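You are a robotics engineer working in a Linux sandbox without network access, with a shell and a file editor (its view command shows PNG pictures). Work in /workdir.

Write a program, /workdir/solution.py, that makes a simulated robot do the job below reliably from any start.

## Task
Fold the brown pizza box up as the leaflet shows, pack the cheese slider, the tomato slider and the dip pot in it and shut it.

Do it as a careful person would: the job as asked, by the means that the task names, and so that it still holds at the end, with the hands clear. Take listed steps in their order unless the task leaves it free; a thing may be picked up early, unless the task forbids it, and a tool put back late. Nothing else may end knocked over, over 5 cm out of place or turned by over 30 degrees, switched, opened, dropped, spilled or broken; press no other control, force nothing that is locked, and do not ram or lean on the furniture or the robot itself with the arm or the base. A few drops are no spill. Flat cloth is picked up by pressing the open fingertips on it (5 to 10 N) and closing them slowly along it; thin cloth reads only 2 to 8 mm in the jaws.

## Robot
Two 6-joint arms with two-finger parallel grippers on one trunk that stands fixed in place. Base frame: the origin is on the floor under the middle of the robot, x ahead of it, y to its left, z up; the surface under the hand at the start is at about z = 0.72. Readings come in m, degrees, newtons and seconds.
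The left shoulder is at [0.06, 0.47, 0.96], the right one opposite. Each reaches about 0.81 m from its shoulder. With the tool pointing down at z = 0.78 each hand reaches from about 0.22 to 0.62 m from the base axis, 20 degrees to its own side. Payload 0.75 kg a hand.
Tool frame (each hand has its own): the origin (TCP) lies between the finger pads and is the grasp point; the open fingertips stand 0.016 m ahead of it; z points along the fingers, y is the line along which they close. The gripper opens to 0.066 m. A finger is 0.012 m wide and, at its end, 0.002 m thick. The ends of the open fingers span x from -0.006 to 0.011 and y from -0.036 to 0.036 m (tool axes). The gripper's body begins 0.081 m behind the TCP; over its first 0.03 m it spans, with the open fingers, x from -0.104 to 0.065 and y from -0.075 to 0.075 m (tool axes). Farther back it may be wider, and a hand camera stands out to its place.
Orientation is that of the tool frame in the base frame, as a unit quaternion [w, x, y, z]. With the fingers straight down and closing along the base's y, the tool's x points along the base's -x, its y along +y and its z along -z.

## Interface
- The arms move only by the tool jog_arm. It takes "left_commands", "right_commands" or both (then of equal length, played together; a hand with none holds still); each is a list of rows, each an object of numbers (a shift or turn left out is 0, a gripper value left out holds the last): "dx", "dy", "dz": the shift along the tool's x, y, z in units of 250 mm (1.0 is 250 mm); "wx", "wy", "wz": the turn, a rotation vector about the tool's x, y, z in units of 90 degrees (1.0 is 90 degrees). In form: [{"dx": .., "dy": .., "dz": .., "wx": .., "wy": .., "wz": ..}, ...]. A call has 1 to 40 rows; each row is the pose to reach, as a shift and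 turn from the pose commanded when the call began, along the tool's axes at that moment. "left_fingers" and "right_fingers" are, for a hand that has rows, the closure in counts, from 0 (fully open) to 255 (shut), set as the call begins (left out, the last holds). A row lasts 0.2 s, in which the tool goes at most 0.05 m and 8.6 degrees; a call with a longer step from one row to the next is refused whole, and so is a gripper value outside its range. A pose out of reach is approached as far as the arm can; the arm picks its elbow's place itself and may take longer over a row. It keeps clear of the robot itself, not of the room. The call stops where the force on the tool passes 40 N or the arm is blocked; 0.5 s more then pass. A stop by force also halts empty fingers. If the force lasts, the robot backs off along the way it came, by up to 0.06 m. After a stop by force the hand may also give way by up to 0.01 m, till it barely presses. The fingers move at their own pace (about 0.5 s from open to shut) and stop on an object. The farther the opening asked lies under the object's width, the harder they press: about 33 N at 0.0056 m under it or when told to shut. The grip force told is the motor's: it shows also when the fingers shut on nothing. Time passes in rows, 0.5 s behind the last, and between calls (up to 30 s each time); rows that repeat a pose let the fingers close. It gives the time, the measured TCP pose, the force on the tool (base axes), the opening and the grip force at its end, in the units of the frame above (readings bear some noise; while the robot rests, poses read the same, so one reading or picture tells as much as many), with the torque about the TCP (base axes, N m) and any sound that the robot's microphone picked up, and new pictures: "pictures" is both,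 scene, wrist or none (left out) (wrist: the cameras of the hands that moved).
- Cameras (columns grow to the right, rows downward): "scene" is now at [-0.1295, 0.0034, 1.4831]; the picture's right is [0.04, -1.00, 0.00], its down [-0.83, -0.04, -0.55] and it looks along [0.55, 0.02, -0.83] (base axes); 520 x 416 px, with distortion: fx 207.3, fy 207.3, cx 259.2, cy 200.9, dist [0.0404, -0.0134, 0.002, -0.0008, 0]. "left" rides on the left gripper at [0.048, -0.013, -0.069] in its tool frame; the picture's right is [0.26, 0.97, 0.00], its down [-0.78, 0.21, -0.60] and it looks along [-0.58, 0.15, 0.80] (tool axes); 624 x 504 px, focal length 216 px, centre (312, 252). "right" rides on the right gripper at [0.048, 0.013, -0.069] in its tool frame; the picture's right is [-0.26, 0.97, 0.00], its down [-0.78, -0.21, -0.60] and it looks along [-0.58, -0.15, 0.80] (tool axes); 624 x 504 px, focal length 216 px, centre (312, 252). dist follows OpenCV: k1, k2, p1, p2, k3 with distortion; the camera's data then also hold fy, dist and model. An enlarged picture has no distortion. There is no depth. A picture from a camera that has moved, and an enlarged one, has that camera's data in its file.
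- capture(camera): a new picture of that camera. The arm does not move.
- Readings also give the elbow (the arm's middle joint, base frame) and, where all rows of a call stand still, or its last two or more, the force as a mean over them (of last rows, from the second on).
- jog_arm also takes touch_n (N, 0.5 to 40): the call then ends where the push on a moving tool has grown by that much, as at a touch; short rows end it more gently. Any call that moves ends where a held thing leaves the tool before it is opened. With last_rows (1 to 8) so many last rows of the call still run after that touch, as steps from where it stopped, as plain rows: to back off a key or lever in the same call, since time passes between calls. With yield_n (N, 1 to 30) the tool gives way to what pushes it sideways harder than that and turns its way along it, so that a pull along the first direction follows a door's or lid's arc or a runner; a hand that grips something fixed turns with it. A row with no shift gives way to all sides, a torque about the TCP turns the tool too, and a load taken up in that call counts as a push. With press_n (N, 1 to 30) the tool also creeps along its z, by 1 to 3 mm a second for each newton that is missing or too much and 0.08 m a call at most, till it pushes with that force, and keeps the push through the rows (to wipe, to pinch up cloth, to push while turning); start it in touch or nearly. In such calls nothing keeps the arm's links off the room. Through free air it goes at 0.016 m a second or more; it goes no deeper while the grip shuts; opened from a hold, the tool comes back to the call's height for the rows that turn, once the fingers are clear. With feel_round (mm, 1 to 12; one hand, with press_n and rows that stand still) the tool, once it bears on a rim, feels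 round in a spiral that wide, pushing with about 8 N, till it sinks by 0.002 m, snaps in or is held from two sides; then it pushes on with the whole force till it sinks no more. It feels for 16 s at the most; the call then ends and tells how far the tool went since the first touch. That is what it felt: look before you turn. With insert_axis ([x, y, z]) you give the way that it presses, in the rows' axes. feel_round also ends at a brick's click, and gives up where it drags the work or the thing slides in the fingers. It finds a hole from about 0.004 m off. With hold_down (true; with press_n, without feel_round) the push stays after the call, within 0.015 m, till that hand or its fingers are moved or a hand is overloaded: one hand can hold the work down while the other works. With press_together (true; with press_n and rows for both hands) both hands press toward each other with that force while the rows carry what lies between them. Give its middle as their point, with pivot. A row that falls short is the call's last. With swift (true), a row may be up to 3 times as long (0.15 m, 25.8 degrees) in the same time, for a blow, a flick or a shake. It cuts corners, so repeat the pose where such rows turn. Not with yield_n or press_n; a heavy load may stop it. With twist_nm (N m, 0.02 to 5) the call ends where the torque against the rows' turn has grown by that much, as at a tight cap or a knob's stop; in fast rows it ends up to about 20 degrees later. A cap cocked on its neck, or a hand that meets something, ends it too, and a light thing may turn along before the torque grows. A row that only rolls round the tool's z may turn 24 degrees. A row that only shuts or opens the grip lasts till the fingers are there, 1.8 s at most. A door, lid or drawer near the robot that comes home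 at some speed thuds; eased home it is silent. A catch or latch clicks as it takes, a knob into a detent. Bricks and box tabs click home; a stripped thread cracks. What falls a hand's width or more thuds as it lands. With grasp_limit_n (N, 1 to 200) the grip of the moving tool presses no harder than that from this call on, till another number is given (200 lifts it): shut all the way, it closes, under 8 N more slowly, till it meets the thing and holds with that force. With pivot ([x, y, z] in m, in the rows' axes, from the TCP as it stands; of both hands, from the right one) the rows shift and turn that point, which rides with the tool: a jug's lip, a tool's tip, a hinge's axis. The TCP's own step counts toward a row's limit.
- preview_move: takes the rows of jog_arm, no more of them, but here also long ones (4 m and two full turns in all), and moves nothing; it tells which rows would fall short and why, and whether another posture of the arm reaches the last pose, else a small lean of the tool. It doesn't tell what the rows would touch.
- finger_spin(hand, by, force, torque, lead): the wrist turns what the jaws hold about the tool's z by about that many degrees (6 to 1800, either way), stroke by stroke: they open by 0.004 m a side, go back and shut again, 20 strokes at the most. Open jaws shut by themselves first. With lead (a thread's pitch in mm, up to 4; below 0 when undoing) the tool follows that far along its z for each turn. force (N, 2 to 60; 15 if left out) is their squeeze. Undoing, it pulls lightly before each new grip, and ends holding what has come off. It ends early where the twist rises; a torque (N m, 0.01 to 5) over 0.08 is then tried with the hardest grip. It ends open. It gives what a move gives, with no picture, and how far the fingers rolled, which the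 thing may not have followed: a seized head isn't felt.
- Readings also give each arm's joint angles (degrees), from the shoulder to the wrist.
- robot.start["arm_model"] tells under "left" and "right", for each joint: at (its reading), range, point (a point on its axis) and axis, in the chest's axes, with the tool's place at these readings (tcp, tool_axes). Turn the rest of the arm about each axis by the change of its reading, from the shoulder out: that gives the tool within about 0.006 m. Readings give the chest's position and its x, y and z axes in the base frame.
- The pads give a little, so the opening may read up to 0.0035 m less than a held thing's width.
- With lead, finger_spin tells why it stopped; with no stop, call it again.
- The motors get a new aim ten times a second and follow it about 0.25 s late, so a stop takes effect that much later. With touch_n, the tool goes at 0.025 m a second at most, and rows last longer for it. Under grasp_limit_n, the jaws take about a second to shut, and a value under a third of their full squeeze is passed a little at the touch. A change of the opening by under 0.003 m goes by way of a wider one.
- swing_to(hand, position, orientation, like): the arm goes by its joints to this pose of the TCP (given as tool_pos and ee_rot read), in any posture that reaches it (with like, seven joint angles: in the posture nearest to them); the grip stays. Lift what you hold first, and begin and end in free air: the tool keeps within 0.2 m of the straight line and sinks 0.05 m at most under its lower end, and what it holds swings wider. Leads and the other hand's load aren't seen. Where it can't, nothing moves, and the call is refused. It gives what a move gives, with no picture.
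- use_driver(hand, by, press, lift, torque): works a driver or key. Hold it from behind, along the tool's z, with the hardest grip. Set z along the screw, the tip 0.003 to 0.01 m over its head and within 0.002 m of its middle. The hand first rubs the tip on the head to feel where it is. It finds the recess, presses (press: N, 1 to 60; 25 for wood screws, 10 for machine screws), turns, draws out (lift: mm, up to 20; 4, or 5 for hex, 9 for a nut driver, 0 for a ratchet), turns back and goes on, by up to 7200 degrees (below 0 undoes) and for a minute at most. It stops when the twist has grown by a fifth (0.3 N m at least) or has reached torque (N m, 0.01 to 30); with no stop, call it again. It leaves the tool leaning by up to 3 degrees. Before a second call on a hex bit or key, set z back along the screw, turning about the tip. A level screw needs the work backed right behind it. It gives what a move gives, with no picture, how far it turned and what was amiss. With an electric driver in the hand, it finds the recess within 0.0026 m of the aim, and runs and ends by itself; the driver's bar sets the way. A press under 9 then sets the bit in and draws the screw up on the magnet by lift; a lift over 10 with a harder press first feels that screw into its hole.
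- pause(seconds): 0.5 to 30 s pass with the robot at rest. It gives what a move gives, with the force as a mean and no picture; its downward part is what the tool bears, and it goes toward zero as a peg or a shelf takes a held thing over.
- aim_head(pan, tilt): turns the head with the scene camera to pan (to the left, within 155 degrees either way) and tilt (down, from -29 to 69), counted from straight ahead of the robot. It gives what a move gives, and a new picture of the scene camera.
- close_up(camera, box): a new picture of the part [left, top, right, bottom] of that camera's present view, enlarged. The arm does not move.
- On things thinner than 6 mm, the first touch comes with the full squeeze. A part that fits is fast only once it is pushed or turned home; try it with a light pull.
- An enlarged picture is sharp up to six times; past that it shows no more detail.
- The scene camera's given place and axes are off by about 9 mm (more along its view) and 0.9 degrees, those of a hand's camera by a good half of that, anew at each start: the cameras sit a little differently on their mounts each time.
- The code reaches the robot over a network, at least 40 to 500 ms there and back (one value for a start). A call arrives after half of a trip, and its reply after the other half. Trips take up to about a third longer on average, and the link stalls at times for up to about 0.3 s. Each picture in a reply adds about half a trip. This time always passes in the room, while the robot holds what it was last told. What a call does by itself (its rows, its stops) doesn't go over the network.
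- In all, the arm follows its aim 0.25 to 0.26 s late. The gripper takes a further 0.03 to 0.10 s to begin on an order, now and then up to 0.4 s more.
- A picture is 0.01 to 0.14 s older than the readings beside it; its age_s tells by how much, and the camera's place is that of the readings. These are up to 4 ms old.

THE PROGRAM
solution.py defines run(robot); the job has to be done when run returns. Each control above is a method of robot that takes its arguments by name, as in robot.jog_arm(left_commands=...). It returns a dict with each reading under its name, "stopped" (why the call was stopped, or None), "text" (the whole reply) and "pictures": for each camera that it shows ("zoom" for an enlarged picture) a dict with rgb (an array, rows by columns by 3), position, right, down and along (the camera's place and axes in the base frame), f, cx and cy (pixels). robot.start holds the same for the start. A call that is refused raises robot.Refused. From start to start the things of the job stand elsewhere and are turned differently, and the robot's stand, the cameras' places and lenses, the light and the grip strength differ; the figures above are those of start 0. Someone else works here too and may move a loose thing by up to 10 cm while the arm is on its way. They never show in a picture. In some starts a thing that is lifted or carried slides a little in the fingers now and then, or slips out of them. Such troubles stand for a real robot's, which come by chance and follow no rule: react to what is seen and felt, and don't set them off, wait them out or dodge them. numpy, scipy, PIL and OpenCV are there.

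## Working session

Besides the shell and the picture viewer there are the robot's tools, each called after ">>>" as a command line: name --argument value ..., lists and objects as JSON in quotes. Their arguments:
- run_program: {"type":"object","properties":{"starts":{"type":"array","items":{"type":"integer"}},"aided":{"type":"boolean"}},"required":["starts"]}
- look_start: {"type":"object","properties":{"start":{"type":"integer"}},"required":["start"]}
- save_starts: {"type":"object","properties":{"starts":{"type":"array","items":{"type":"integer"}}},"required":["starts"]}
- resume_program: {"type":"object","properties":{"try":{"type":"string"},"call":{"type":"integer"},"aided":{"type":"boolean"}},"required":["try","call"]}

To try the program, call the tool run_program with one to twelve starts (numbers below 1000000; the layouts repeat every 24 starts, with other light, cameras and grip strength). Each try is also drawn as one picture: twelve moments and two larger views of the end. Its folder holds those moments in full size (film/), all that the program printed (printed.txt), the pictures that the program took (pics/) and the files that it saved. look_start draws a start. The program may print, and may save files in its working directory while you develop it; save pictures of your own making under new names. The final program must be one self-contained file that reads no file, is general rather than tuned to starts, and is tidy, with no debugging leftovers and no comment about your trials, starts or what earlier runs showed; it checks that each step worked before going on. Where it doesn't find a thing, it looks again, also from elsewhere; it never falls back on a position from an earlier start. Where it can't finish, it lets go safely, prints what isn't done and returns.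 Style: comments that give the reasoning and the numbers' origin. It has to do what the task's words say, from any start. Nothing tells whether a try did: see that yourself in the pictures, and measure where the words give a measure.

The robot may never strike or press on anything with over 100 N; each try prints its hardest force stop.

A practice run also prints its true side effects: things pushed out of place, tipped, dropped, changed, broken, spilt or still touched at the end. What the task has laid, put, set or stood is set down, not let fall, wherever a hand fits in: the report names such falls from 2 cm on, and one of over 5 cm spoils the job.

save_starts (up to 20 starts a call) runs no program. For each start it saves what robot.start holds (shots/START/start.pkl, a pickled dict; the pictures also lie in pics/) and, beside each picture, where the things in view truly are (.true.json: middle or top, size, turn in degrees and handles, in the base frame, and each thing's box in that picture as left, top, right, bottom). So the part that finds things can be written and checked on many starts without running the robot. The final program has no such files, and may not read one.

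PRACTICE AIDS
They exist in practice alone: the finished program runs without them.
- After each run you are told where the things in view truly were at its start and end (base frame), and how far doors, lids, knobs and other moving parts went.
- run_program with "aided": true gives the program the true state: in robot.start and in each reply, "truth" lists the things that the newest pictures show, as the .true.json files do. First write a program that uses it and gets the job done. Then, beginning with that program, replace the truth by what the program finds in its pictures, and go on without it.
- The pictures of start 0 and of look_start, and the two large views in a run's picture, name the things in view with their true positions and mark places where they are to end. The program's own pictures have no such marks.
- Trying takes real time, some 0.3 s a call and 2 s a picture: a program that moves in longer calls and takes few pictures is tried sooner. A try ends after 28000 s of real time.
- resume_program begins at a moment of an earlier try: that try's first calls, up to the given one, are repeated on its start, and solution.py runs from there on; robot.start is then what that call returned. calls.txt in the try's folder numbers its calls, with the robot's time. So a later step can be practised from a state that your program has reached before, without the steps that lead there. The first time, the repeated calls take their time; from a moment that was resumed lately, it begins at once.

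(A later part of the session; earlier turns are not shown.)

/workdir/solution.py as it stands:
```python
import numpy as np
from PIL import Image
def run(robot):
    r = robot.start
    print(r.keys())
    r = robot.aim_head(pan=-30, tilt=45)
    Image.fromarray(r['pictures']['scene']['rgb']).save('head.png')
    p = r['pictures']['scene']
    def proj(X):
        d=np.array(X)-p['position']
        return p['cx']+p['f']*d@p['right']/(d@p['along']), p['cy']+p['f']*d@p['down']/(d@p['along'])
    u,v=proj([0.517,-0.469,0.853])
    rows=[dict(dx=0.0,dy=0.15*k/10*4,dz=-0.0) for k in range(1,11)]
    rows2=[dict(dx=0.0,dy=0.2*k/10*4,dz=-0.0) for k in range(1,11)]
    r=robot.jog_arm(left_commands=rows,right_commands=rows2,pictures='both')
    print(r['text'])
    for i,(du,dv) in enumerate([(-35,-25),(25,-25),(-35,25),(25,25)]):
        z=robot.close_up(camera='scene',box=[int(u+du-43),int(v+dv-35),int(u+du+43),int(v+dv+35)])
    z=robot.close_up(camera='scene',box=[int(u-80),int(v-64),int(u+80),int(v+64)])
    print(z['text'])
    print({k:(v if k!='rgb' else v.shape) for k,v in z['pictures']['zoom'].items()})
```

View /workdir/runs/003_start8/film.png

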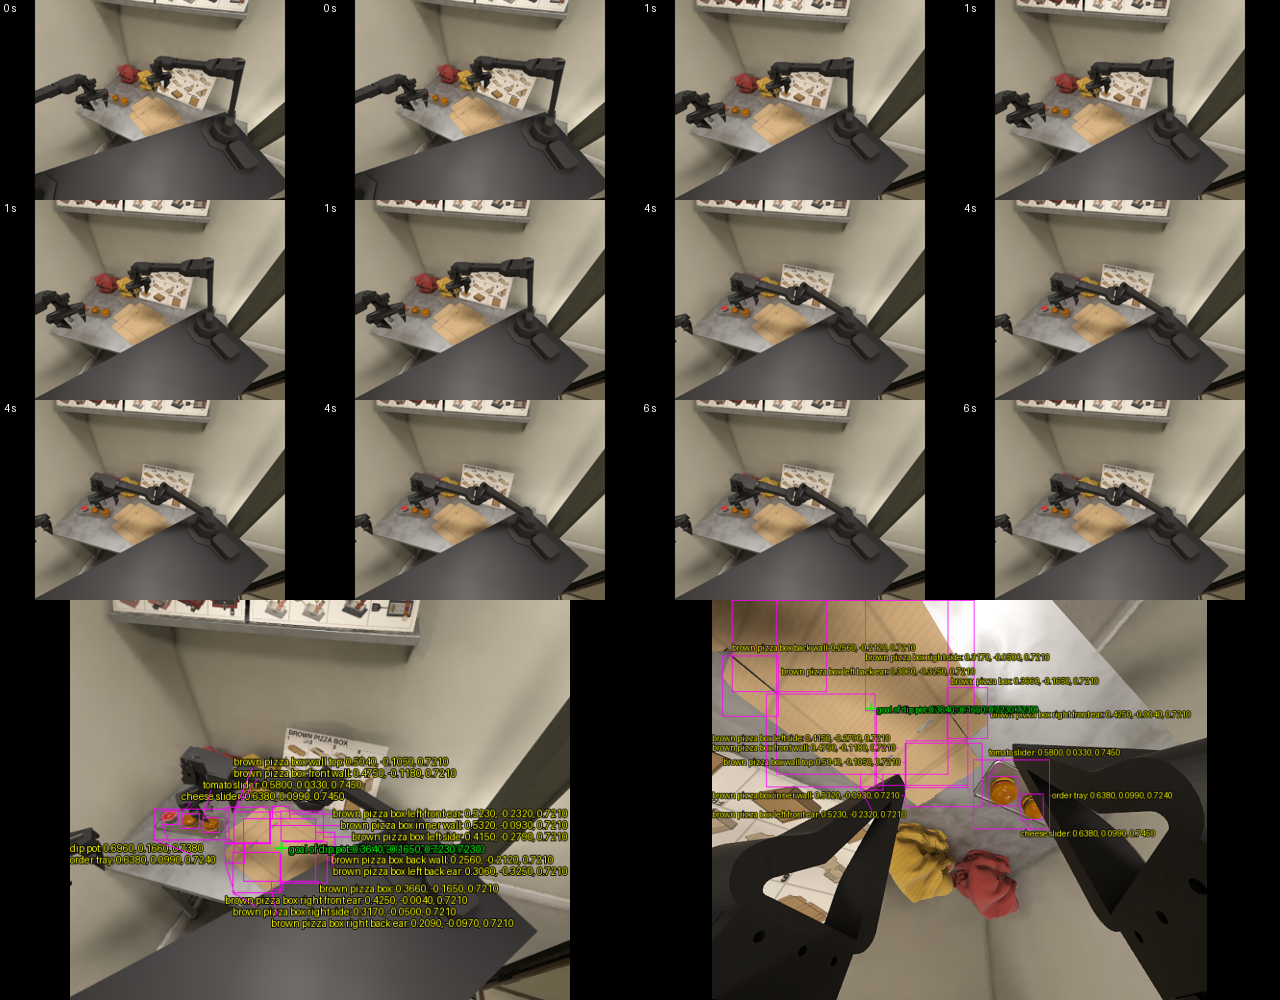

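```bash
cd /workdir && mkdir -p dev && cat > dev/lib0.py <<'EOF'
import numpy as np, json, pickle
from scipy.spatial.transform import Rotation as Rot
from PIL import Image
np.set_printoptions(precision=4, suppress=True, linewidth=200)
def q2R(q): return Rot.from_quat([q[1],q[2],q[3],q[0]]).as_matrix()
def R2q(R):
    q=Rot.from_matrix(R).as_quat(); return [float(q[3]),float(q[0]),float(q[1]),float(q[2])]
def unit(v): v=np.asarray(v,float); return v/np.linalg.norm(v)
def frame(z,y):
    z=unit(z); y=np.asarray(y,float); y=unit(y-z*(y@z)); return np.column_stack([np.cross(y,z),y,z])
def Rz(a): return Rot.from_euler('z',a,degrees=True).as_matrix()
DOWN=frame([0,0,-1],[0,1,0])
class Bot:
    def __init__(s,robot):
        s.robot=robot; s.r=robot.start; s.cmd={h:s.pose(h) for h in('left','right')}; s.n=0
    def pose(s,h): return np.array(s.r[h+'_tool_pos']),q2R(s.r[h+'_ee_rot'])
    def rows(s,h,ways,speed=0.04,turn=7.5,hold=0):
        p0,R0=s.cmd[h]; p,R=p0,R0; out=[]
        for (p1,R1) in ways:
            p1=np.asarray(p1,float)
            rv=Rot.from_matrix(R.T@R1).as_rotvec()
            n=max(1,int(np.ceil(max(np.linalg.norm(p1-p)/speed,np.degrees(np.linalg.norm(rv))/turn))))
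            for k in range(1,n+1): out.append((p+(p1-p)*k/n,R@Rot.from_rotvec(rv*k/n).as_matrix()))
            p,R=p1,R1
        return out+[out[-1]]*hold
    def play(s,L=None,R=None,**kw):
        seqs={h:q for h,q in(('left',L),('right',R)) if q}
        n=max(len(q) for q in seqs.values())
        seqs={h:q+[q[-1]]*(n-len(q)) for h,q in seqs.items()}
        pics=kw.pop('pictures','none')
        for i in range(0,n,40):
            a=dict(kw)
            for h,q in seqs.items():
                p0,R0=s.cmd[h]; rows=[]
                for p,Rm in q[i:i+40]:
                    d=R0.T@(p-p0)/0.25; w=Rot.from_matrix(R0.T@Rm).as_rotvec()/(np.pi/2)
                    rows.append(dict(zip(('dx','dy','dz','wx','wy','wz'),map(float,np.r_[d,w]))))
                a[h+'_commands']=rows
            a['pictures']=pics if i+40>=n else 'none'
            s.r=s.robot.jog_arm(**a); s.n+=1
            for h,q in seqs.items(): s.cmd[h]=q[i:i+40][-1]
            if s.r['stopped']:
                print('STOP',s.r['stopped'])
                for h in seqs: s.cmd[h]=s.pose(h)
                break
        return s.r
    def go(s,h,p,R=None,speed=0.04,hold=0,fingers=None,**kw):
        if R is None: R=s.cmd[h][1]
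        if fingers is not None: kw[h+'_fingers']=fingers
        return s.play(**{h[0].upper():s.rows(h,[(p,R)],speed,hold=hold)},**kw)
    def show(s,h,tag=''):
        p,R=s.pose(h); pc,Rc=s.cmd[h]
        print(tag,h,'t',s.r['t'],'pos',p,'err mm',(p-pc)*1000,'rot',np.degrees(Rot.from_matrix(R@Rc.T).as_rotvec()).round(1),'F',s.r[h+'_wrist_force'],'q',s.r[h+'_joint angles'],'gap',s.r[h+'_finger_gap'])
        for l in s.r['text'].split('\n'):
            if not l.startswith(('t:','left_','right_','chest','head pan','left joints allow','right joints allow')): print('   |',l)
EOF
cat > dev/e1.py <<'EOF'
def run(robot):
    b=Bot(robot)
    T={t['name']:t for t in robot.start['truth']}
    c=np.array(T['pizza box leaflet']['centre']); 
    n=np.array([np.cos(np.radians(131)),np.sin(np.radians(131)),0])
    b.go('left',[0.35,0.3,1.0],DOWN)
    # look at leaflet
    b.go('right',[0.28,-0.5,1.15],Rz(-20)@DOWN,hold=2,pictures='both'); b.show('right')
    r=robot.aim_head(pan=-30, tilt=45)
    b.go('right',[0.25,-0.62,1.05],Rz(-40)@DOWN,hold=2,pictures='both'); b.show('right')
    p = b.r['pictures']['scene']
    d=c-p['position']
    u,v=p['cx']+p['f']*d@p['right']/(d@p['along']), p['cy']+p['f']*d@p['down']/(d@p['along'])
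    z=robot.close_up(camera='scene',box=[int(u-60),int(v-48),int(u+60),int(v+48)])
    b.go('right',[0.28,-0.5,1.15],Rz(-20)@DOWN)
    b.go('right',c+n*0.22+[0,0,0.12],Rz(-49)@Rot.from_euler('y',25,degrees=True).as_matrix()@DOWN,hold=2,pictures='wrist'); b.show('right')
    b.go('right',[0.33,-0.25,0.98],Rz(23)@DOWN,hold=2,pictures='wrist'); b.show('right')
    b.go('right',[0.25,-0.25,0.95],Rz(23)@Rot.from_euler('y',25,degrees=True).as_matrix()@DOWN,hold=2,pictures='wrist'); b.show('right')
    print(json.dumps(b.r['truth']))
EOF
cat dev/lib0.py dev/e1.py > solution.py
```

```text
(no output)
```

>>> run_program --starts '[8]' --aided true

```text
start 8: the program ran to its end; ended at 19 s after 9 calls; force stops 0; side effects: none; picture: runs/004_start8/film.png
truly, at the start (base frame, m): brown pizza box middle [0.366, -0.165, 0.721], turned 113.0 degrees; cheese slider middle [0.638, 0.099, 0.745], turned 139.0 degrees; brown pizza box inside top [0.364, -0.165, 0.723], turned 113.0 degrees; tomato slider middle [0.58, 0.033, 0.745], turned 179.0 degrees; dip pot middle [0.696, 0.166, 0.738], turned 139.0 degrees; brown pizza box left side middle [0.415, -0.279, 0.721], turned to 0.0 degrees (shut 90.0, open 0.0); brown pizza box front wall middle [0.475, -0.118, 0.721], turned to -0.0 degrees (shut 90.0, open 0.0); brown pizza box left front ear middle [0.523, -0.232, 0.721], turned to -0.0 degrees (shut 90.0, open 0.0); brown pizza box wall top middle [0.504, -0.105, 0.721], turned to -0.0 degrees (shut 90.0, open 0.0); brown pizza box right front ear middle [0.425, -0.004, 0.721], turned to -0.0 degrees (shut 90.0, open 0.0); brown pizza box back wall middle [0.256, -0.212, 0.721], turned to -0.0 degrees (shut 90.0, open 0.0); brown pizza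 box left back ear middle [0.306, -0.325, 0.721], turned to 0.0 degrees (shut 90.0, open 0.0); brown pizza box inner wall middle [0.532, -0.093, 0.721], turned to -0.0 degrees (shut 90.0, open 0.0); brown pizza box right side middle [0.317, -0.05, 0.721], turned to 0.0 degrees (shut 90.0, open 0.0); pizza box leaflet middle [0.517, -0.469, 0.853], turned -139.0 degrees; brown pizza box right back ear middle [0.209, -0.097, 0.721], turned to 0.0 degrees (shut 90.0, open 0.0)
truly, at the end (base frame, m): brown pizza box middle [0.366, -0.165, 0.721], turned 113.0 degrees; cheese slider middle [0.638, 0.099, 0.745], turned 139.0 degrees; brown pizza box inside top [0.364, -0.165, 0.723], turned 113.0 degrees; tomato slider middle [0.58, 0.033, 0.745], turned 179.0 degrees; dip pot middle [0.696, 0.166, 0.738], turned 139.0 degrees; brown pizza box back wall middle [0.256, -0.212, 0.721], turned to -0.0 degrees (shut 90.0, open 0.0); brown pizza box left back ear middle [0.306, -0.325, 0.721], turned to 0.0 degrees (shut 90.0, open 0.0); brown pizza box lid middle [0.151, -0.257, 0.721], turned to 0.0 degrees (shut 90.0, open 0.0); brown pizza box left lid wing middle [0.193, -0.362, 0.721], turned to 0.0 degrees (shut 90.0, open 0.0); brown pizza box right back ear middle [0.209, -0.097, 0.721], turned to 0.0 degrees (shut 90.0, open 0.0); brown pizza box left side middle [0.415, -0.279, 0.721], turned to 0.0 degrees (shut 90.0, open 0.0); brown pizza box right lid wing middle [0.103, -0.154, 0.721], turned to 0.0 degrees (shut 90.0, open 0.0); brown pizza box right side middle [0.317, -0.05, 0.721], turned to 0.0 degrees (shut 90.0, open 0.0); brown pizza box front wall middle [0.475, -0.118, 0.721], turned to -0.0 degrees (shut 90.0, open 0.0); brown pizza box left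 front ear middle [0.523, -0.232, 0.721], turned to -0.0 degrees (shut 90.0, open 0.0); brown pizza box wall top middle [0.504, -0.105, 0.721], turned to -0.0 degrees (shut 90.0, open 0.0)
truly, parts that move: brown pizza box left side turns from 90 (shut) to 0 (open) degrees: 0 at the start, 0 to 0 on the way, 0 at the end; brown pizza box front wall turns from 90 (shut) to 0 (open) degrees: -0 at the start, -0 to -0 on the way, -0 at the end; brown pizza box left front ear turns from 90 (shut) to 0 (open) degrees: -0 at the start, -0 to -0 on the way, -0 at the end; brown pizza box wall top turns from 90 (shut) to 0 (open) degrees: -0 at the start, -0 to -0 on the way, -0 at the end; brown pizza box right front ear turns from 90 (shut) to 0 (open) degrees: -0 at the start, -0 to -0 on the way, -0 at the end; brown pizza box back wall turns from 90 (shut) to 0 (open) degrees: -0 at the start, -0 to -0 on the way, -0 at the end; brown pizza box left back ear turns from 90 (shut) to 0 (open) degrees: 0 at the start, 0 to 0 on the way, 0 at the end; brown pizza box inner wall turns from 90 (shut) to 0 (open) degrees: -0 at the start, -0 to -0 on the way, -0 at the end
055, 0.042], "yaw": 179.0, "tilt": 0, "foot_top_z": [0.724, 0.766]}, {"name": "dip pot", "centre": [0.696, 0.166, 0.738], "size": [0.052, 0.052, 0.028], "yaw": 139.0, "tilt": 0, "foot_top_z": [0.724, 0.752]}, {"name": "brown pizza box back wall", "centre": [0.256, -0.212, 0.721], "moves": "turns", "axis": [-0.39, 0.92, 0.0], "pivot": [0.281, -0.201, 0.721], "now": -0.0, "shut_open": [90.0, 0.0]}, {"name": "brown pizza box left back ear", "centre": [0.306, -0.325, 0.721], "handles": [[0.281, -0.324, 0.721]], "moves": "turns", "axis": [-0.39, 0.92, 0.0], "pivot": [0.334, -0.314, 0.721], "now": 0.0, "shut_open":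 [90.0, 0.0]}, {"name": "brown pizza box lid", "centre": [0.151, -0.257, 0.721], "moves": "turns", "axis": [-0.39, 0.92, 0.0], "pivot": [0.231, -0.222, 0.721], "now": 0.0, "shut_open": [90.0, 0.0]}, {"name": "brown pizza box left lid wing", "centre": [0.193, -0.362, 0.721], "handles": [[0.188, -0.383, 0.721]], "moves": "turns", "axis": [-0.92, -0.39, 0.0], "pivot": [0.187, -0.341, 0.721], "now": 0.0, "shut_open": [90.0, 0.0]}, {"name": "brown pizza box right back ear", "centre": [0.209, -0.097, 0.721], "handles": [[0.19, -0.11, 0.721]], "moves": "turns", "axis": [-0.39, 0.92, 0.0], "pivot": [0.235, -0.085, 0.721], "now": 0.0, "shut_open": [90.0, 0.0]}, {"name": "brown pizza box left side", "centre": [0.415, -0.279, 0.721], "moves": "turns", "axis": [-0.92, -0.39, 0.0], "pivot": [0.404, -0.253, 0.721], "now": 0.0, "shut_open": [90.0, 0.0]}, {"name": "brown pizza box right lid wing", "centre": [0.103, -0.154, 0.721], "handles": [[0.084, -0.143, 0.721]], "moves": "turns", "axis": [0.92, 0.39, 0.0], "pivot": [0.115, -0.172, 0.721], "now": 0.0, "shut_open": [90.0, 0.0]}, {"name": "brown pizza box right side", "centre": [0.317, -0.05, 0.721], "moves": "turns", "axis": [0.92, 0.39, 0.0], "pivot": [0.328, -0.076, 0.721], "now": 0.0, "shut_open": [90.0, 0.0]}, {"name": "brown pizza box front wall", "centre": [0.475, -0.118, 0.721], "moves": "turns", "axis": [0.39, -0.92, 0.0], "pivot": [0.45, -0.128, 0.721], "now": -0.0, "shut_open": [90.0, 0.0]}, {"name": "brown pizza box left front ear", "centre": [0.523, -0.232, 0.721], "handles": [[0.539, -0.213, 0.721]], "moves": "turns", "axis": [0.39, -0.92, 0.0], "pivot": [0.496, -0.244, 0.721], "now": -0.0, "shut_open": [90.0, 0.0]}, {"name": "brown pizza box wall top", "centre": [0.504, -0.105, 0.721], "moves": "turns", "axis": [0.39, -0.92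, 0.0], "pivot": [0.5, -0.107, 0.721], "now": -0.0, "shut_open": [90.0, 0.0]}]
```

```bash
cd /workdir && cut -c1-400 runs/004_start8/printed.txt; ls runs/004_start8/pics
```

```text
 right t 4.5 pos [ 0.2777 -0.5001  1.145 ] err mm [-2.3 -0.1 -5. ] rot [ 0.8  0.7 -0.3] F [0.4, 0.0, -2.7] q [-8.6, -23.4, 0.0, 96.8, 0.8, 107.5, 11.9] gap 0.0659
 right t 8.1 pos [ 0.2498 -0.6195  1.0484] err mm [-0.2  0.5 -1.6] rot [ 0.8 -0.9  0.1] F [1.3, -0.2, 2.7] q [-39.2, -22.3, 0.0, 114.6, 1.2, 87.6, 0.6] gap 0.0659
 right t 12.9 pos [ 0.3715 -0.303   0.973 ] err mm [-1.167  -0.0361  0.    ] rot [0.4 0.1 0.2] F [-3.9, -1.7, -0.7] q [15.6, 7.3, 0.0, 101.4, 22.9, 83.3, 59.1] gap 0.0659
 right t 16.3 pos [ 0.332  -0.25    0.9785] err mm [ 2.   0.  -1.5] rot [-0.1 -0.  -0.7] F [2.7, 2.7, -0.1] q [39.0, 0.3, 0.0, 105.4, -0.1, 74.4, 16.7] gap 0.0659
 right t 18.3 pos [ 0.2537 -0.2488  0.9542] err mm [3.7 1.2 4.2] rot [ 0.8 -1.2  0.2] F [0.7, -0.6, 0.7] q [43.3, 6.0, 0.0, 106.6, 8.1, 89.7, 18.4] gap 0.0659
[{"name": "brown pizza box", "centre": [0.366, -0.165, 0.721], "size": [0.193, 0.183, 0.003], "yaw": 113.0, "tilt": 0, "foot_top_z": [0.72, 0.723]}, {"name": "cheese slider", "centre": [0.638, 0.099, 0.745], "size": [0.055, 0.055, 0.042], "yaw": 139.0, "tilt": 0, "foot_top_z": [0.724, 0.766]}, {"name": "brown pizza box inside", "top": [0.364, -0.165, 0.723], "size": [0.166, 0.146], "yaw": 113.0}, 
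000_left.json
000_left.png
000_right.json
000_right.png
000_scene.json
000_scene.png
002_right.json
002_right.png
002_scene.json
002_scene.png
003_scene.json
003_scene.png
004_right.json
004_right.png
004_scene.json
004_scene.png
005_zoom.json
005_zoom.png
007_right.json
007_right.png
008_right.json
008_right.png
010_right.json
010_right.png
```

View /workdir/runs/004_start8/pics/005_zoom.png

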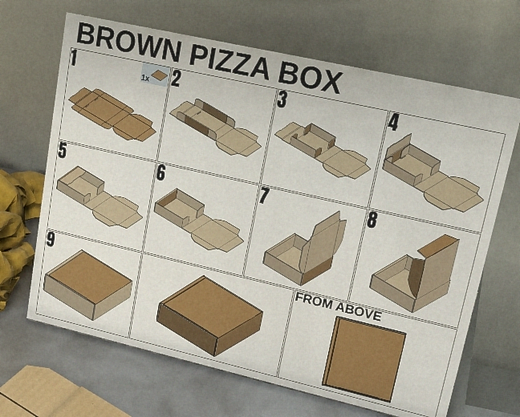

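View /workdir/runs/004_start8/pics/007_right.png

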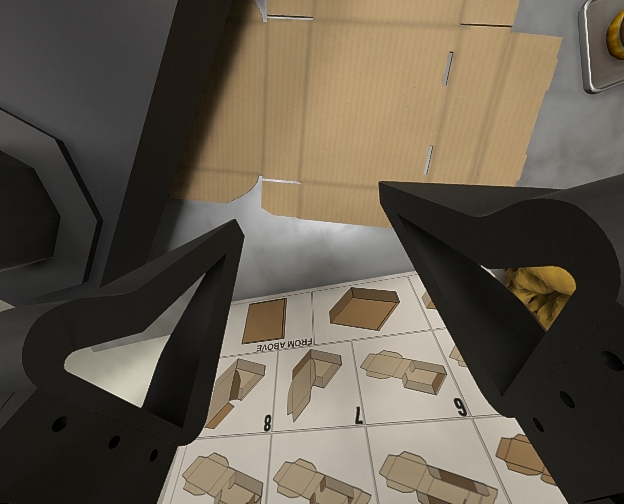

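View /workdir/runs/004_start8/pics/010_right.png

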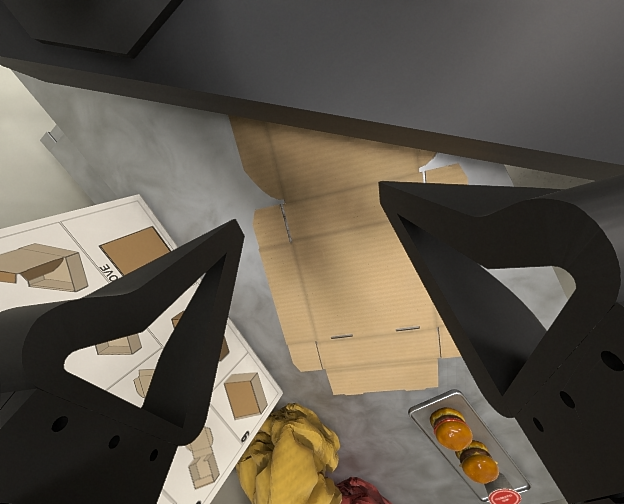

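```bash
cd /workdir && cat > dev/e1.py <<'EOF'
def run(robot):
    b=Bot(robot)
    T={t['name']:t for t in robot.start['truth']}
    c=np.array(T['pizza box leaflet']['centre']); 
    n=np.array([np.cos(np.radians(131)),np.sin(np.radians(131)),0])
    b.go('left',[0.35,0.3,1.0],DOWN,fingers=255)
    z=unit(-n*0.6+[0,0,-0.8])
    R=frame(z,np.cross([0,0,1],-n))
    b.go('right',c-z*0.2+[0,0,0.05],R,hold=2,pictures='wrist',fingers=0); b.show('right')
    R=Rot.from_rotvec(R[:,1]*np.radians(-25)).as_matrix()@R
    b.go('right',c-z*0.2+[0,0,0.08],R,hold=2,pictures='wrist',fingers=0); b.show('right')
    p = b.r['pictures']['right']
    d=c-p['position']
    u,v=p['cx']+p['f']*d@p['right']/(d@p['along']), p['cy']+p['f']*d@p['down']/(d@p['along'])
    print(u,v)
    for du in (-110,0,110):
        for dv in (-45,45):
            x0=int(np.clip(u+du-65,0,624-130)); y0=int(np.clip(v+dv-52,0,504-104))
            robot.close_up(camera='right',box=[x0,y0,x0+130,y0+104])
EOF
cat dev/lib0.py dev/e1.py > solution.py
```

```text
(no output)
```

>>> run_program --starts '[8]' --aided true

```text
start 8: the program ran to its end; ended at 8 s after 9 calls; force stops 0; side effects: none; picture: runs/005_start8/film.png
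truly, at the start (base frame, m): brown pizza box middle [0.366, -0.165, 0.721], turned 113.0 degrees; cheese slider middle [0.638, 0.099, 0.745], turned 139.0 degrees; brown pizza box inside top [0.364, -0.165, 0.723], turned 113.0 degrees; tomato slider middle [0.58, 0.033, 0.745], turned 179.0 degrees; dip pot middle [0.696, 0.166, 0.738], turned 139.0 degrees; brown pizza box left side middle [0.415, -0.279, 0.721], turned to 0.0 degrees (shut 90.0, open 0.0); brown pizza box front wall middle [0.475, -0.118, 0.721], turned to -0.0 degrees (shut 90.0, open 0.0); brown pizza box left front ear middle [0.523, -0.232, 0.721], turned to -0.0 degrees (shut 90.0, open 0.0); brown pizza box wall top middle [0.504, -0.105, 0.721], turned to -0.0 degrees (shut 90.0, open 0.0); brown pizza box right front ear middle [0.425, -0.004, 0.721], turned to -0.0 degrees (shut 90.0, open 0.0); brown pizza box back wall middle [0.256, -0.212, 0.721], turned to -0.0 degrees (shut 90.0, open 0.0); brown pizza box left back ear middle [0.306, -0.325, 0.721], turned to 0.0 degrees (shut 90.0, open 0.0); brown pizza box inner wall middle [0.532, -0.093, 0.721], turned to -0.0 degrees (shut 90.0, open 0.0); brown pizza box right side middle [0.317, -0.05, 0.721], turned to 0.0 degrees (shut 90.0, open 0.0); pizza box leaflet middle [0.517, -0.469, 0.853], turned -139.0 degrees; brown pizza box right back ear middle [0.209, -0.097, 0.721], turned to 0.0 degrees (shut 90.0, open 0.0)
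truly, at the end (base frame, m): brown pizza box middle [0.366, -0.165, 0.721], turned 113.0 degrees; cheese slider middle [0.638, 0.099, 0.745], turned 139.0 degrees; brown pizza box inside top [0.364, -0.165, 0.723], turned 113.0 degrees; tomato slider middle [0.58, 0.033, 0.745], turned 179.0 degrees; dip pot middle [0.696, 0.166, 0.738], turned 139.0 degrees; pizza box leaflet middle [0.517, -0.469, 0.853], turned -139.0 degrees; tool head leaflet middle [0.551, -0.483, 1.493], turned -135.0 degrees; brown pizza box left side middle [0.415, -0.279, 0.721], turned to 0.0 degrees (shut 90.0, open 0.0); brown pizza box left back ear middle [0.306, -0.325, 0.721], turned to 0.0 degrees (shut 90.0, open 0.0); brown pizza box left front ear middle [0.523, -0.232, 0.721], turned to -0.0 degrees (shut 90.0, open 0.0); brown pizza box right front ear middle [0.425, -0.004, 0.721], turned to -0.0 degrees (shut 90.0, open 0.0); brown pizza box right side middle [0.317, -0.05, 0.721], turned to 0.0 degrees (shut 90.0, open 0.0); order tray middle [0.638, 0.099, 0.724], turned 139.0 degrees; brown pizza box back wall middle [0.256, -0.212, 0.721], turned to -0.0 degrees (shut 90.0, open 0.0)
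truly, parts that move: brown pizza box left side turns from 90 (shut) to 0 (open) degrees: 0 at the start, 0 to 0 on the way, 0 at the end; brown pizza box front wall turns from 90 (shut) to 0 (open) degrees: -0 at the start, -0 to -0 on the way, -0 at the end; brown pizza box left front ear turns from 90 (shut) to 0 (open) degrees: -0 at the start, -0 to -0 on the way, -0 at the end; brown pizza box wall top turns from 90 (shut) to 0 (open) degrees: -0 at the start, -0 to -0 on the way, -0 at the end; brown pizza box right front ear turns from 90 (shut) to 0 (open) degrees: -0 at the start, -0 to -0 on the way, -0 at the end; brown pizza box back wall turns from 90 (shut) to 0 (open) degrees: -0 at the start, -0 to -0 on the way, -0 at the end; brown pizza box left back ear turns from 90 (shut) to 0 (open) degrees: 0 at the start, 0 to 0 on the way, 0 at the end; brown pizza box inner wall turns from 90 (shut) to 0 (open) degrees: -0 at the start, -0 to -0 on the way, -0 at the end
 right t 4.3 pos [ 0.4379 -0.3754  1.0593] err mm [-0.3729  3.0349 -3.7   ] rot [0.3 0.5 0.2] F [3.9, 1.2, 0.8] q [31.4, -0.8, 0.0, 98.6, -36.5, 78.2, 86.6] gap 0.0659
 right t 6.3 pos [ 0.4383 -0.3786  1.0939] err mm [ 0.0271 -0.1651  0.9   ] rot [0.8 0.1 0.1] F [1.1, 0.6, 2.0] q [40.3, -1.3, 0.0, 105.1, -62.0, 82.5, 102.1] gap 0.0659
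261.70045401193903 -59.79149162664203
```

```bash
cd /workdir && cat > dev/mont.py <<'EOF'
import sys,numpy as np
from PIL import Image,ImageDraw
def mont(files,out,cols=3,w=None):
    ims=[Image.open(f).convert('RGB') for f in files]
    W=w or max(i.width for i in ims); ims=[i.resize((W,int(i.height*W/i.width)),Image.LANCZOS) for i in ims]; H=max(i.height for i in ims)
    rows=(len(ims)+cols-1)//cols
    M=Image.new('RGB',(W*cols,H*rows))
    for k,(i,f) in enumerate(zip(ims,files)):
        ImageDraw.Draw(i).text((3,3),f.split('/')[-1],fill=(255,0,255))
        M.paste(i,(k%cols*W,k//cols*H))
    M.save(out)
if __name__=='__main__':
    mont(sys.argv[4:],sys.argv[1],int(sys.argv[2]),int(sys.argv[3]) or None)
EOF
python3 dev/mont.py v/m.png 4 480 runs/005_start8/pics/00[2-9]*.png runs/005_start8/pics/01*.png
```

```text
(no output)
```

View /workdir/v/m.png

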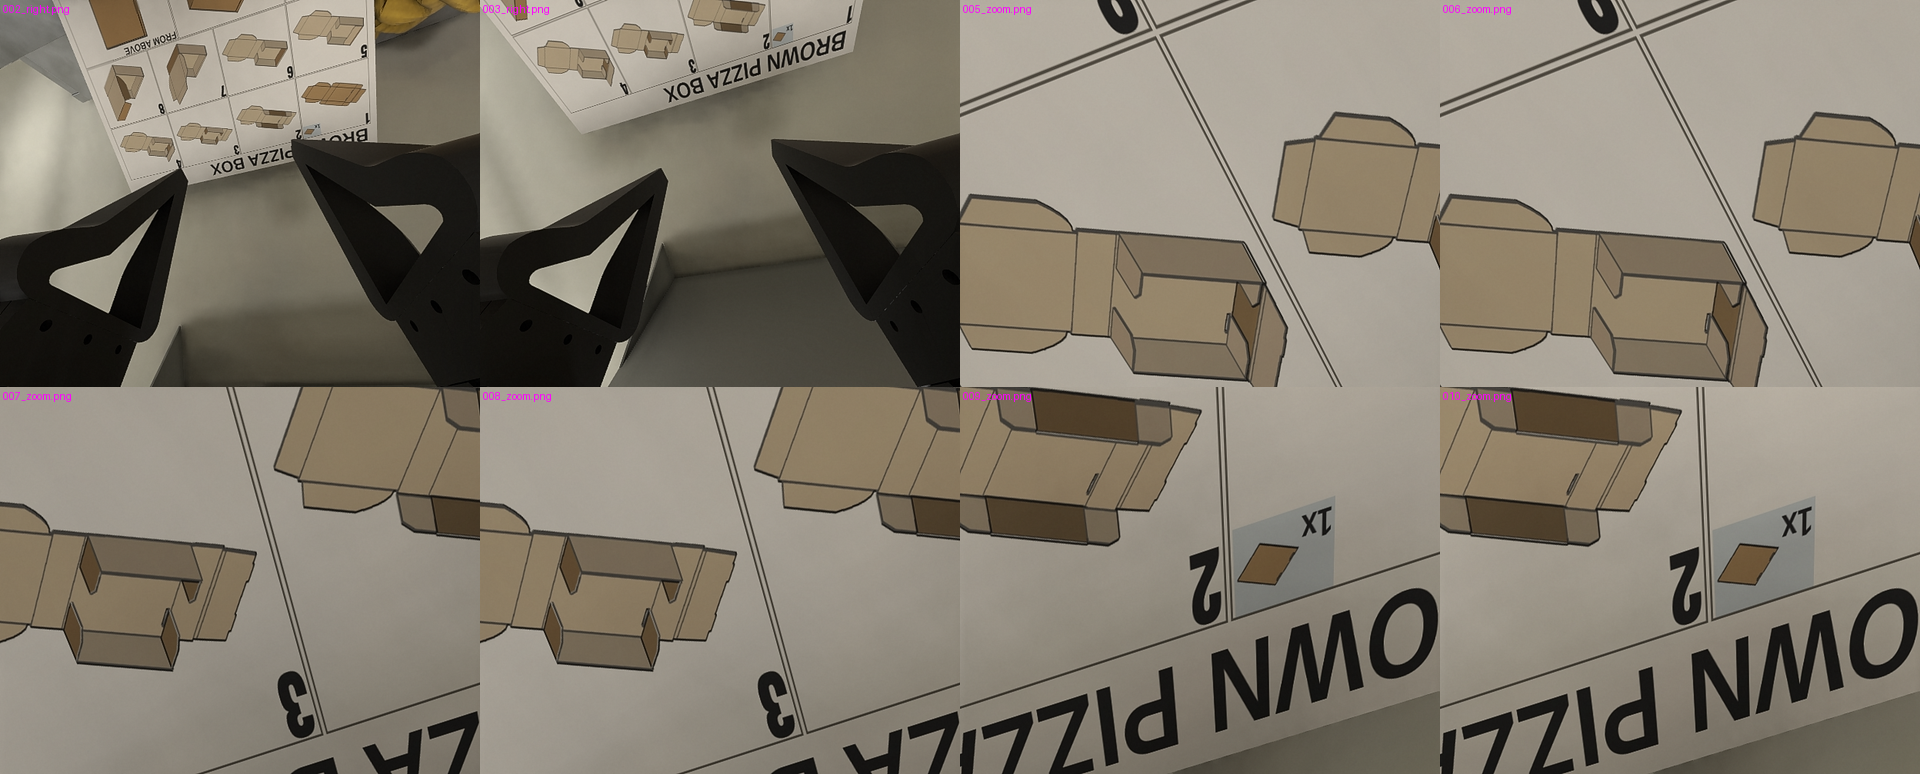

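```bash
cd /workdir && cat > dev/e1.py <<'EOF'
def run(robot):
    b=Bot(robot)
    c=np.array([0.517,-0.469,0.853])
    n=np.array([np.cos(np.radians(131)),np.sin(np.radians(131)),0])
    b.go('left',[0.35,0.3,1.0],DOWN,fingers=255)
    z=unit(-n*0.6+[0,0,-0.8])
    R=frame(z,np.cross([0,0,1],-n))
    b.go('right',c-z*0.2+[0,0,0.05],R,hold=2,pictures='wrist',fingers=0); b.show('right')
    for (u,v) in [(430,122),(425,38),(332,63),(240,88),(160,112)]:
        x0=int(np.clip(u-55,0,624-110)); y0=int(np.clip(v-44,0,504-88))
        robot.close_up(camera='right',box=[x0,y0,x0+110,y0+88])
    R=Rot.from_rotvec(R[:,1]*np.radians(22)).as_matrix()@R
    b.go('right',c-z*0.2+[0,0,0.05],R,hold=2,pictures='wrist',fingers=0); b.show('right')
    for (u,v) in [(380,50),(280,80),(180,110)]:
        x0=int(np.clip(u-70,0,624-140)); y0=int(np.clip(v-56,0,504-112))
        robot.close_up(camera='right',box=[x0,y0,x0+140,y0+112])
EOF
cat dev/lib0.py dev/e1.py > solution.py
```

```text
(no output)
```

>>> run_program --starts '[8]'

```text
start 8: the program ran to its end; ended at 9 s after 11 calls; force stops 0; side effects: none; picture: runs/006_start8/film.png
truly, at the start (base frame, m): brown pizza box middle [0.366, -0.165, 0.721], turned 113.0 degrees; cheese slider middle [0.638, 0.099, 0.745], turned 139.0 degrees; brown pizza box inside top [0.364, -0.165, 0.723], turned 113.0 degrees; tomato slider middle [0.58, 0.033, 0.745], turned 179.0 degrees; dip pot middle [0.696, 0.166, 0.738], turned 139.0 degrees; brown pizza box left side middle [0.415, -0.279, 0.721], turned to 0.0 degrees (shut 90.0, open 0.0); brown pizza box front wall middle [0.475, -0.118, 0.721], turned to -0.0 degrees (shut 90.0, open 0.0); brown pizza box left front ear middle [0.523, -0.232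, 0.721], turned to -0.0 degrees (shut 90.0, open 0.0); brown pizza box wall top middle [0.504, -0.105, 0.721], turned to -0.0 degrees (shut 90.0, open 0.0); brown pizza box right front ear middle [0.425, -0.004, 0.721], turned to -0.0 degrees (shut 90.0, open 0.0); brown pizza box back wall middle [0.256, -0.212, 0.721], turned to -0.0 degrees (shut 90.0, open 0.0); brown pizza box left back ear middle [0.306, -0.325, 0.721], turned to 0.0 degrees (shut 90.0, open 0.0); brown pizza box inner wall middle [0.532, -0.093, 0.721], turned to -0.0 degrees (shut 90.0, open 0.0); brown pizza box right side middle [0.317, -0.05, 0.721], turned to 0.0 degrees (shut 90.0, open 0.0); pizza box leaflet middle [0.517, -0.469, 0.853], turned -139.0 degrees; brown pizza box right back ear middle [0.209, -0.097, 0.721], turned to 0.0 degrees (shut 90.0, open 0.0)
truly, at the end (base frame, m): brown pizza box middle [0.366, -0.165, 0.721], turned 113.0 degrees; cheese slider middle [0.638, 0.099, 0.745], turned 139.0 degrees; brown pizza box inside top [0.364, -0.165, 0.723], turned 113.0 degrees; tomato slider middle [0.58, 0.033, 0.745], turned 179.0 degrees; dip pot middle [0.696, 0.166, 0.738], turned 139.0 degrees; pizza box leaflet middle [0.517, -0.469, 0.853], turned -139.0 degrees; brown pizza box left side middle [0.415, -0.279, 0.721], turned to 0.0 degrees (shut 90.0, open 0.0); brown pizza box left back ear middle [0.306, -0.325, 0.721], turned to 0.0 degrees (shut 90.0, open 0.0); brown pizza box left front ear middle [0.523, -0.232, 0.721], turned to -0.0 degrees (shut 90.0, open 0.0); tool head leaflet middle [0.551, -0.483, 1.493], turned -135.0 degrees; brown pizza box right front ear middle [0.425, -0.004, 0.721], turned to -0.0 degrees (shut 90.0, open 0.0); brown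 pizza box left lid wing middle [0.193, -0.362, 0.721], turned to 0.0 degrees (shut 90.0, open 0.0); brown pizza box back wall middle [0.256, -0.212, 0.721], turned to -0.0 degrees (shut 90.0, open 0.0); brown pizza box front wall middle [0.475, -0.118, 0.721], turned to -0.0 degrees (shut 90.0, open 0.0); brown pizza box wall top middle [0.504, -0.105, 0.721], turned to -0.0 degrees (shut 90.0, open 0.0); brown pizza box right side middle [0.317, -0.05, 0.721], turned to 0.0 degrees (shut 90.0, open 0.0)
truly, parts that move: brown pizza box left side turns from 90 (shut) to 0 (open) degrees: 0 at the start, 0 to 0 on the way, 0 at the end; brown pizza box front wall turns from 90 (shut) to 0 (open) degrees: -0 at the start, -0 to -0 on the way, -0 at the end; brown pizza box left front ear turns from 90 (shut) to 0 (open) degrees: -0 at the start, -0 to -0 on the way, -0 at the end; brown pizza box wall top turns from 90 (shut) to 0 (open) degrees: -0 at the start, -0 to -0 on the way, -0 at the end; brown pizza box right front ear turns from 90 (shut) to 0 (open) degrees: -0 at the start, -0 to -0 on the way, -0 at the end; brown pizza box back wall turns from 90 (shut) to 0 (open) degrees: -0 at the start, -0 to -0 on the way, -0 at the end; brown pizza box left back ear turns from 90 (shut) to 0 (open) degrees: 0 at the start, 0 to 0 on the way, 0 at the end; brown pizza box inner wall turns from 90 (shut) to 0 (open) degrees: -0 at the start, -0 to -0 on the way, -0 at the end
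 right t 4.3 pos [ 0.4379 -0.3754  1.0593] err mm [-0.3729  3.0349 -3.7   ] rot [0.3 0.5 0.2] F [3.9, 1.2, 0.8] q [31.4, -0.8, 0.0, 98.6, -36.5, 78.2, 86.6] gap 0.0659
 right t 7.6 pos [ 0.4347 -0.3782  1.0624] err mm [-3.5729  0.2349 -0.6   ] rot [ 0.2 -0.  -0.1] F [-2.5, -1.4, -2.7] q [20.8, 1.1, 0.0, 89.6, -13.7, 84.3, 70.5] gap 0.0659
```

```bash
cd /workdir && d=$(ls -d runs/* | tail -1); python3 - <<EOF
import glob,sys
sys.path.insert(0,'dev')
from mont import mont
from PIL import Image
fs=sorted(glob.glob('$d/pics/*zoom.png'))
o=[]
for i,f in enumerate(fs):
    Image.open(f).rotate(180).save(f'v/z{i}.png'); o.append(f'v/z{i}.png')
mont(o,'v/m.png',4,480)
EOF
```

```text
(no output)
```

View /workdir/v/m.png

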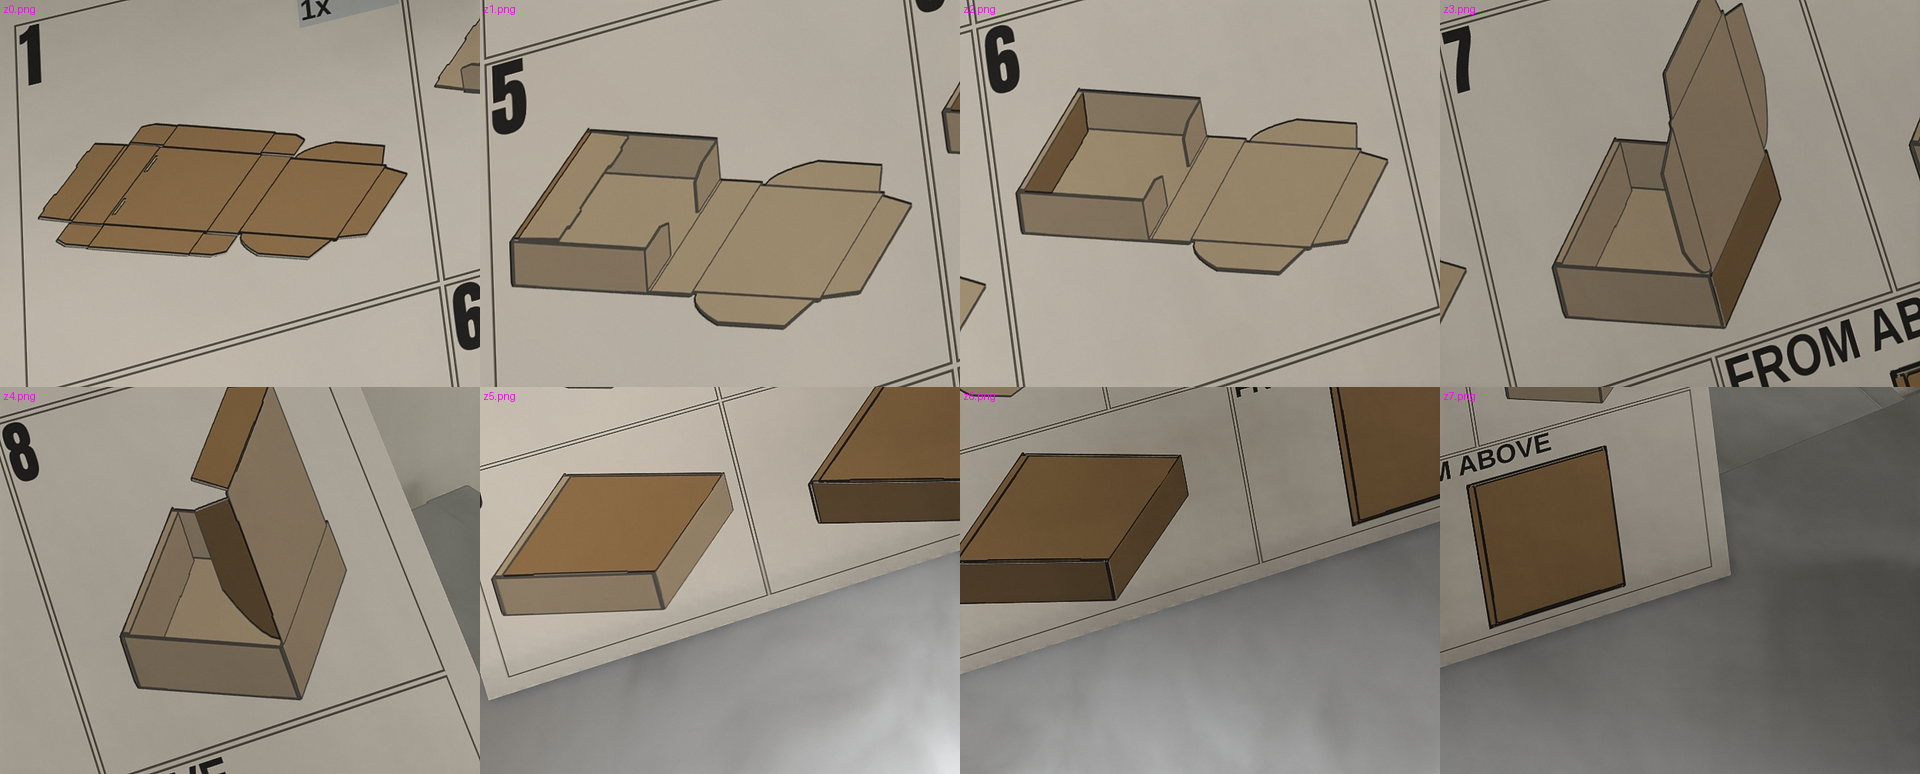

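```bash
cd /workdir && cat > dev/geo1.py <<'EOF'
import json,numpy as np,collections
np.set_printoptions(precision=2,suppress=True,linewidth=200)
D=collections.defaultdict(list)
for i in range(24):
    T={}
    for c in ['scene','left','right']:
        for t in json.load(open(f'shots/{i}/pics/000_{c}.true.json'))['things']: T[t['name']]=t
    B=T['brown pizza box']; a=np.radians(B['yaw']-90)
    f=np.array(T['brown pizza box inner wall']['centre'])-np.array(T['brown pizza box back wall']['centre']) if 'brown pizza box back wall' in T and 'brown pizza box inner wall' in T else None
    if f is not None: a=(a+np.arctan2(f[1],f[0]))/2
    R=np.array([[np.cos(a),np.sin(a),0],[-np.sin(a),np.cos(a),0],[0,0,1]]); c=np.array(B['centre']); c[2]=0.72
    for k,t in T.items():
        if k.startswith('brown'):
            for key in('centre','pivot','top'):
                if key in t: D[k[16:],key].append(R@(np.array(t[key])-c)*1000)
            if 'handles' in t: D[k[16:],'handle'].append(R@(np.array(t['handles'][0])-c)*1000)
    print(i,[np.round(T[k]['centre'][:2],3).tolist() for k in('cheese slider','tomato slider','dip pot')],[ (k,T[k]['centre'],T[k]['size']) for k in T if 'shirt' in k], T['cheese slider']['size'],T['dip pot']['size'])
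for k in sorted(D): print(k,len(D[k]),np.mean(D[k],0),np.std(D[k],0))
EOF
python3 dev/geo1.py
cat > dev/e1.py <<'EOF'
def run(robot):
    b=Bot(robot)
    T={t['name']:t for t in robot.start['truth']}
    c=np.array(T['brown pizza box']['centre']); a=T['brown pizza box']['yaw']-90
    B=Rz(a)
    b.go('left',[0.35,0.3,1.0],DOWN,fingers=255)
    log=[]
    def rec():
        log.append({k:v for k,v in b.r.items()})
    def ry(a): return Rot.from_euler('y',a,degrees=True).as_matrix()
    for (u,v,z,yaw,t) in [(0.08,0,0.15,0,20),(0.12,0,0.10,0,25),(0.06,0.09,0.08,0,25),(0.06,-0.08,0.08,0,25),(-0.08,0,0.15,0,20),(-0.08,0.09,0.08,0,25),(-0.08,-0.08,0.08,0,25),(-0.10,0,0.08,0,45),(-0.05,0,0.10,0,50)]:
        b.go('right',c+B@[u,v,z],Rz(a+yaw)@ry(t)@DOWN,hold=2,pictures='wrist'); rec()
    pickle.dump(log,open('log.pkl','wb'))
EOF
cat dev/lib0.py dev/e1.py > solution.py
```

```text
0 [[0.562, -0.011], [0.51, 0.06], [0.615, -0.082]] [] [0.055, 0.055, 0.042] [0.052, 0.052, 0.028]
1 [[0.539, 0.097], [0.487, 0.027], [0.592, 0.168]] [] [0.055, 0.055, 0.042] [0.052, 0.052, 0.028]
2 [[0.595, 0.161], [0.54, 0.229], [0.651, 0.093]] [] [0.055, 0.055, 0.042] [0.052, 0.052, 0.028]
3 [[0.598, 0.176], [0.513, 0.196], [0.684, 0.155]] [] [0.055, 0.055, 0.042] [0.052, 0.052, 0.028]
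4 [[0.595, 0.089], [0.54, 0.02], [0.65, 0.157]] [] [0.055, 0.055, 0.042] [0.052, 0.052, 0.028]
5 [[0.586, 0.17], [0.53, 0.238], [0.642, 0.103]] [] [0.055, 0.055, 0.042] [0.052, 0.052, 0.028]
6 [[0.552, 0.115], [0.499, 0.044], [0.604, 0.186]] [] [0.055, 0.055, 0.042] [0.052, 0.052, 0.028]Traceback (most recent call last):
  File "/workdir/dev/geo1.py", line 17, in <module>
    print(i,[np.round(T[k]['centre'][:2],3).tolist() for k in('cheese slider','tomato slider','dip pot')],[ (k,T[k]['centre'],T[k]['size']) for k in T if 'shirt' in k], T['cheese slider']['size'],T['dip pot']['size'])
                                                                                                                              ~~~~^^^^^^^^
KeyError: 'size'
```

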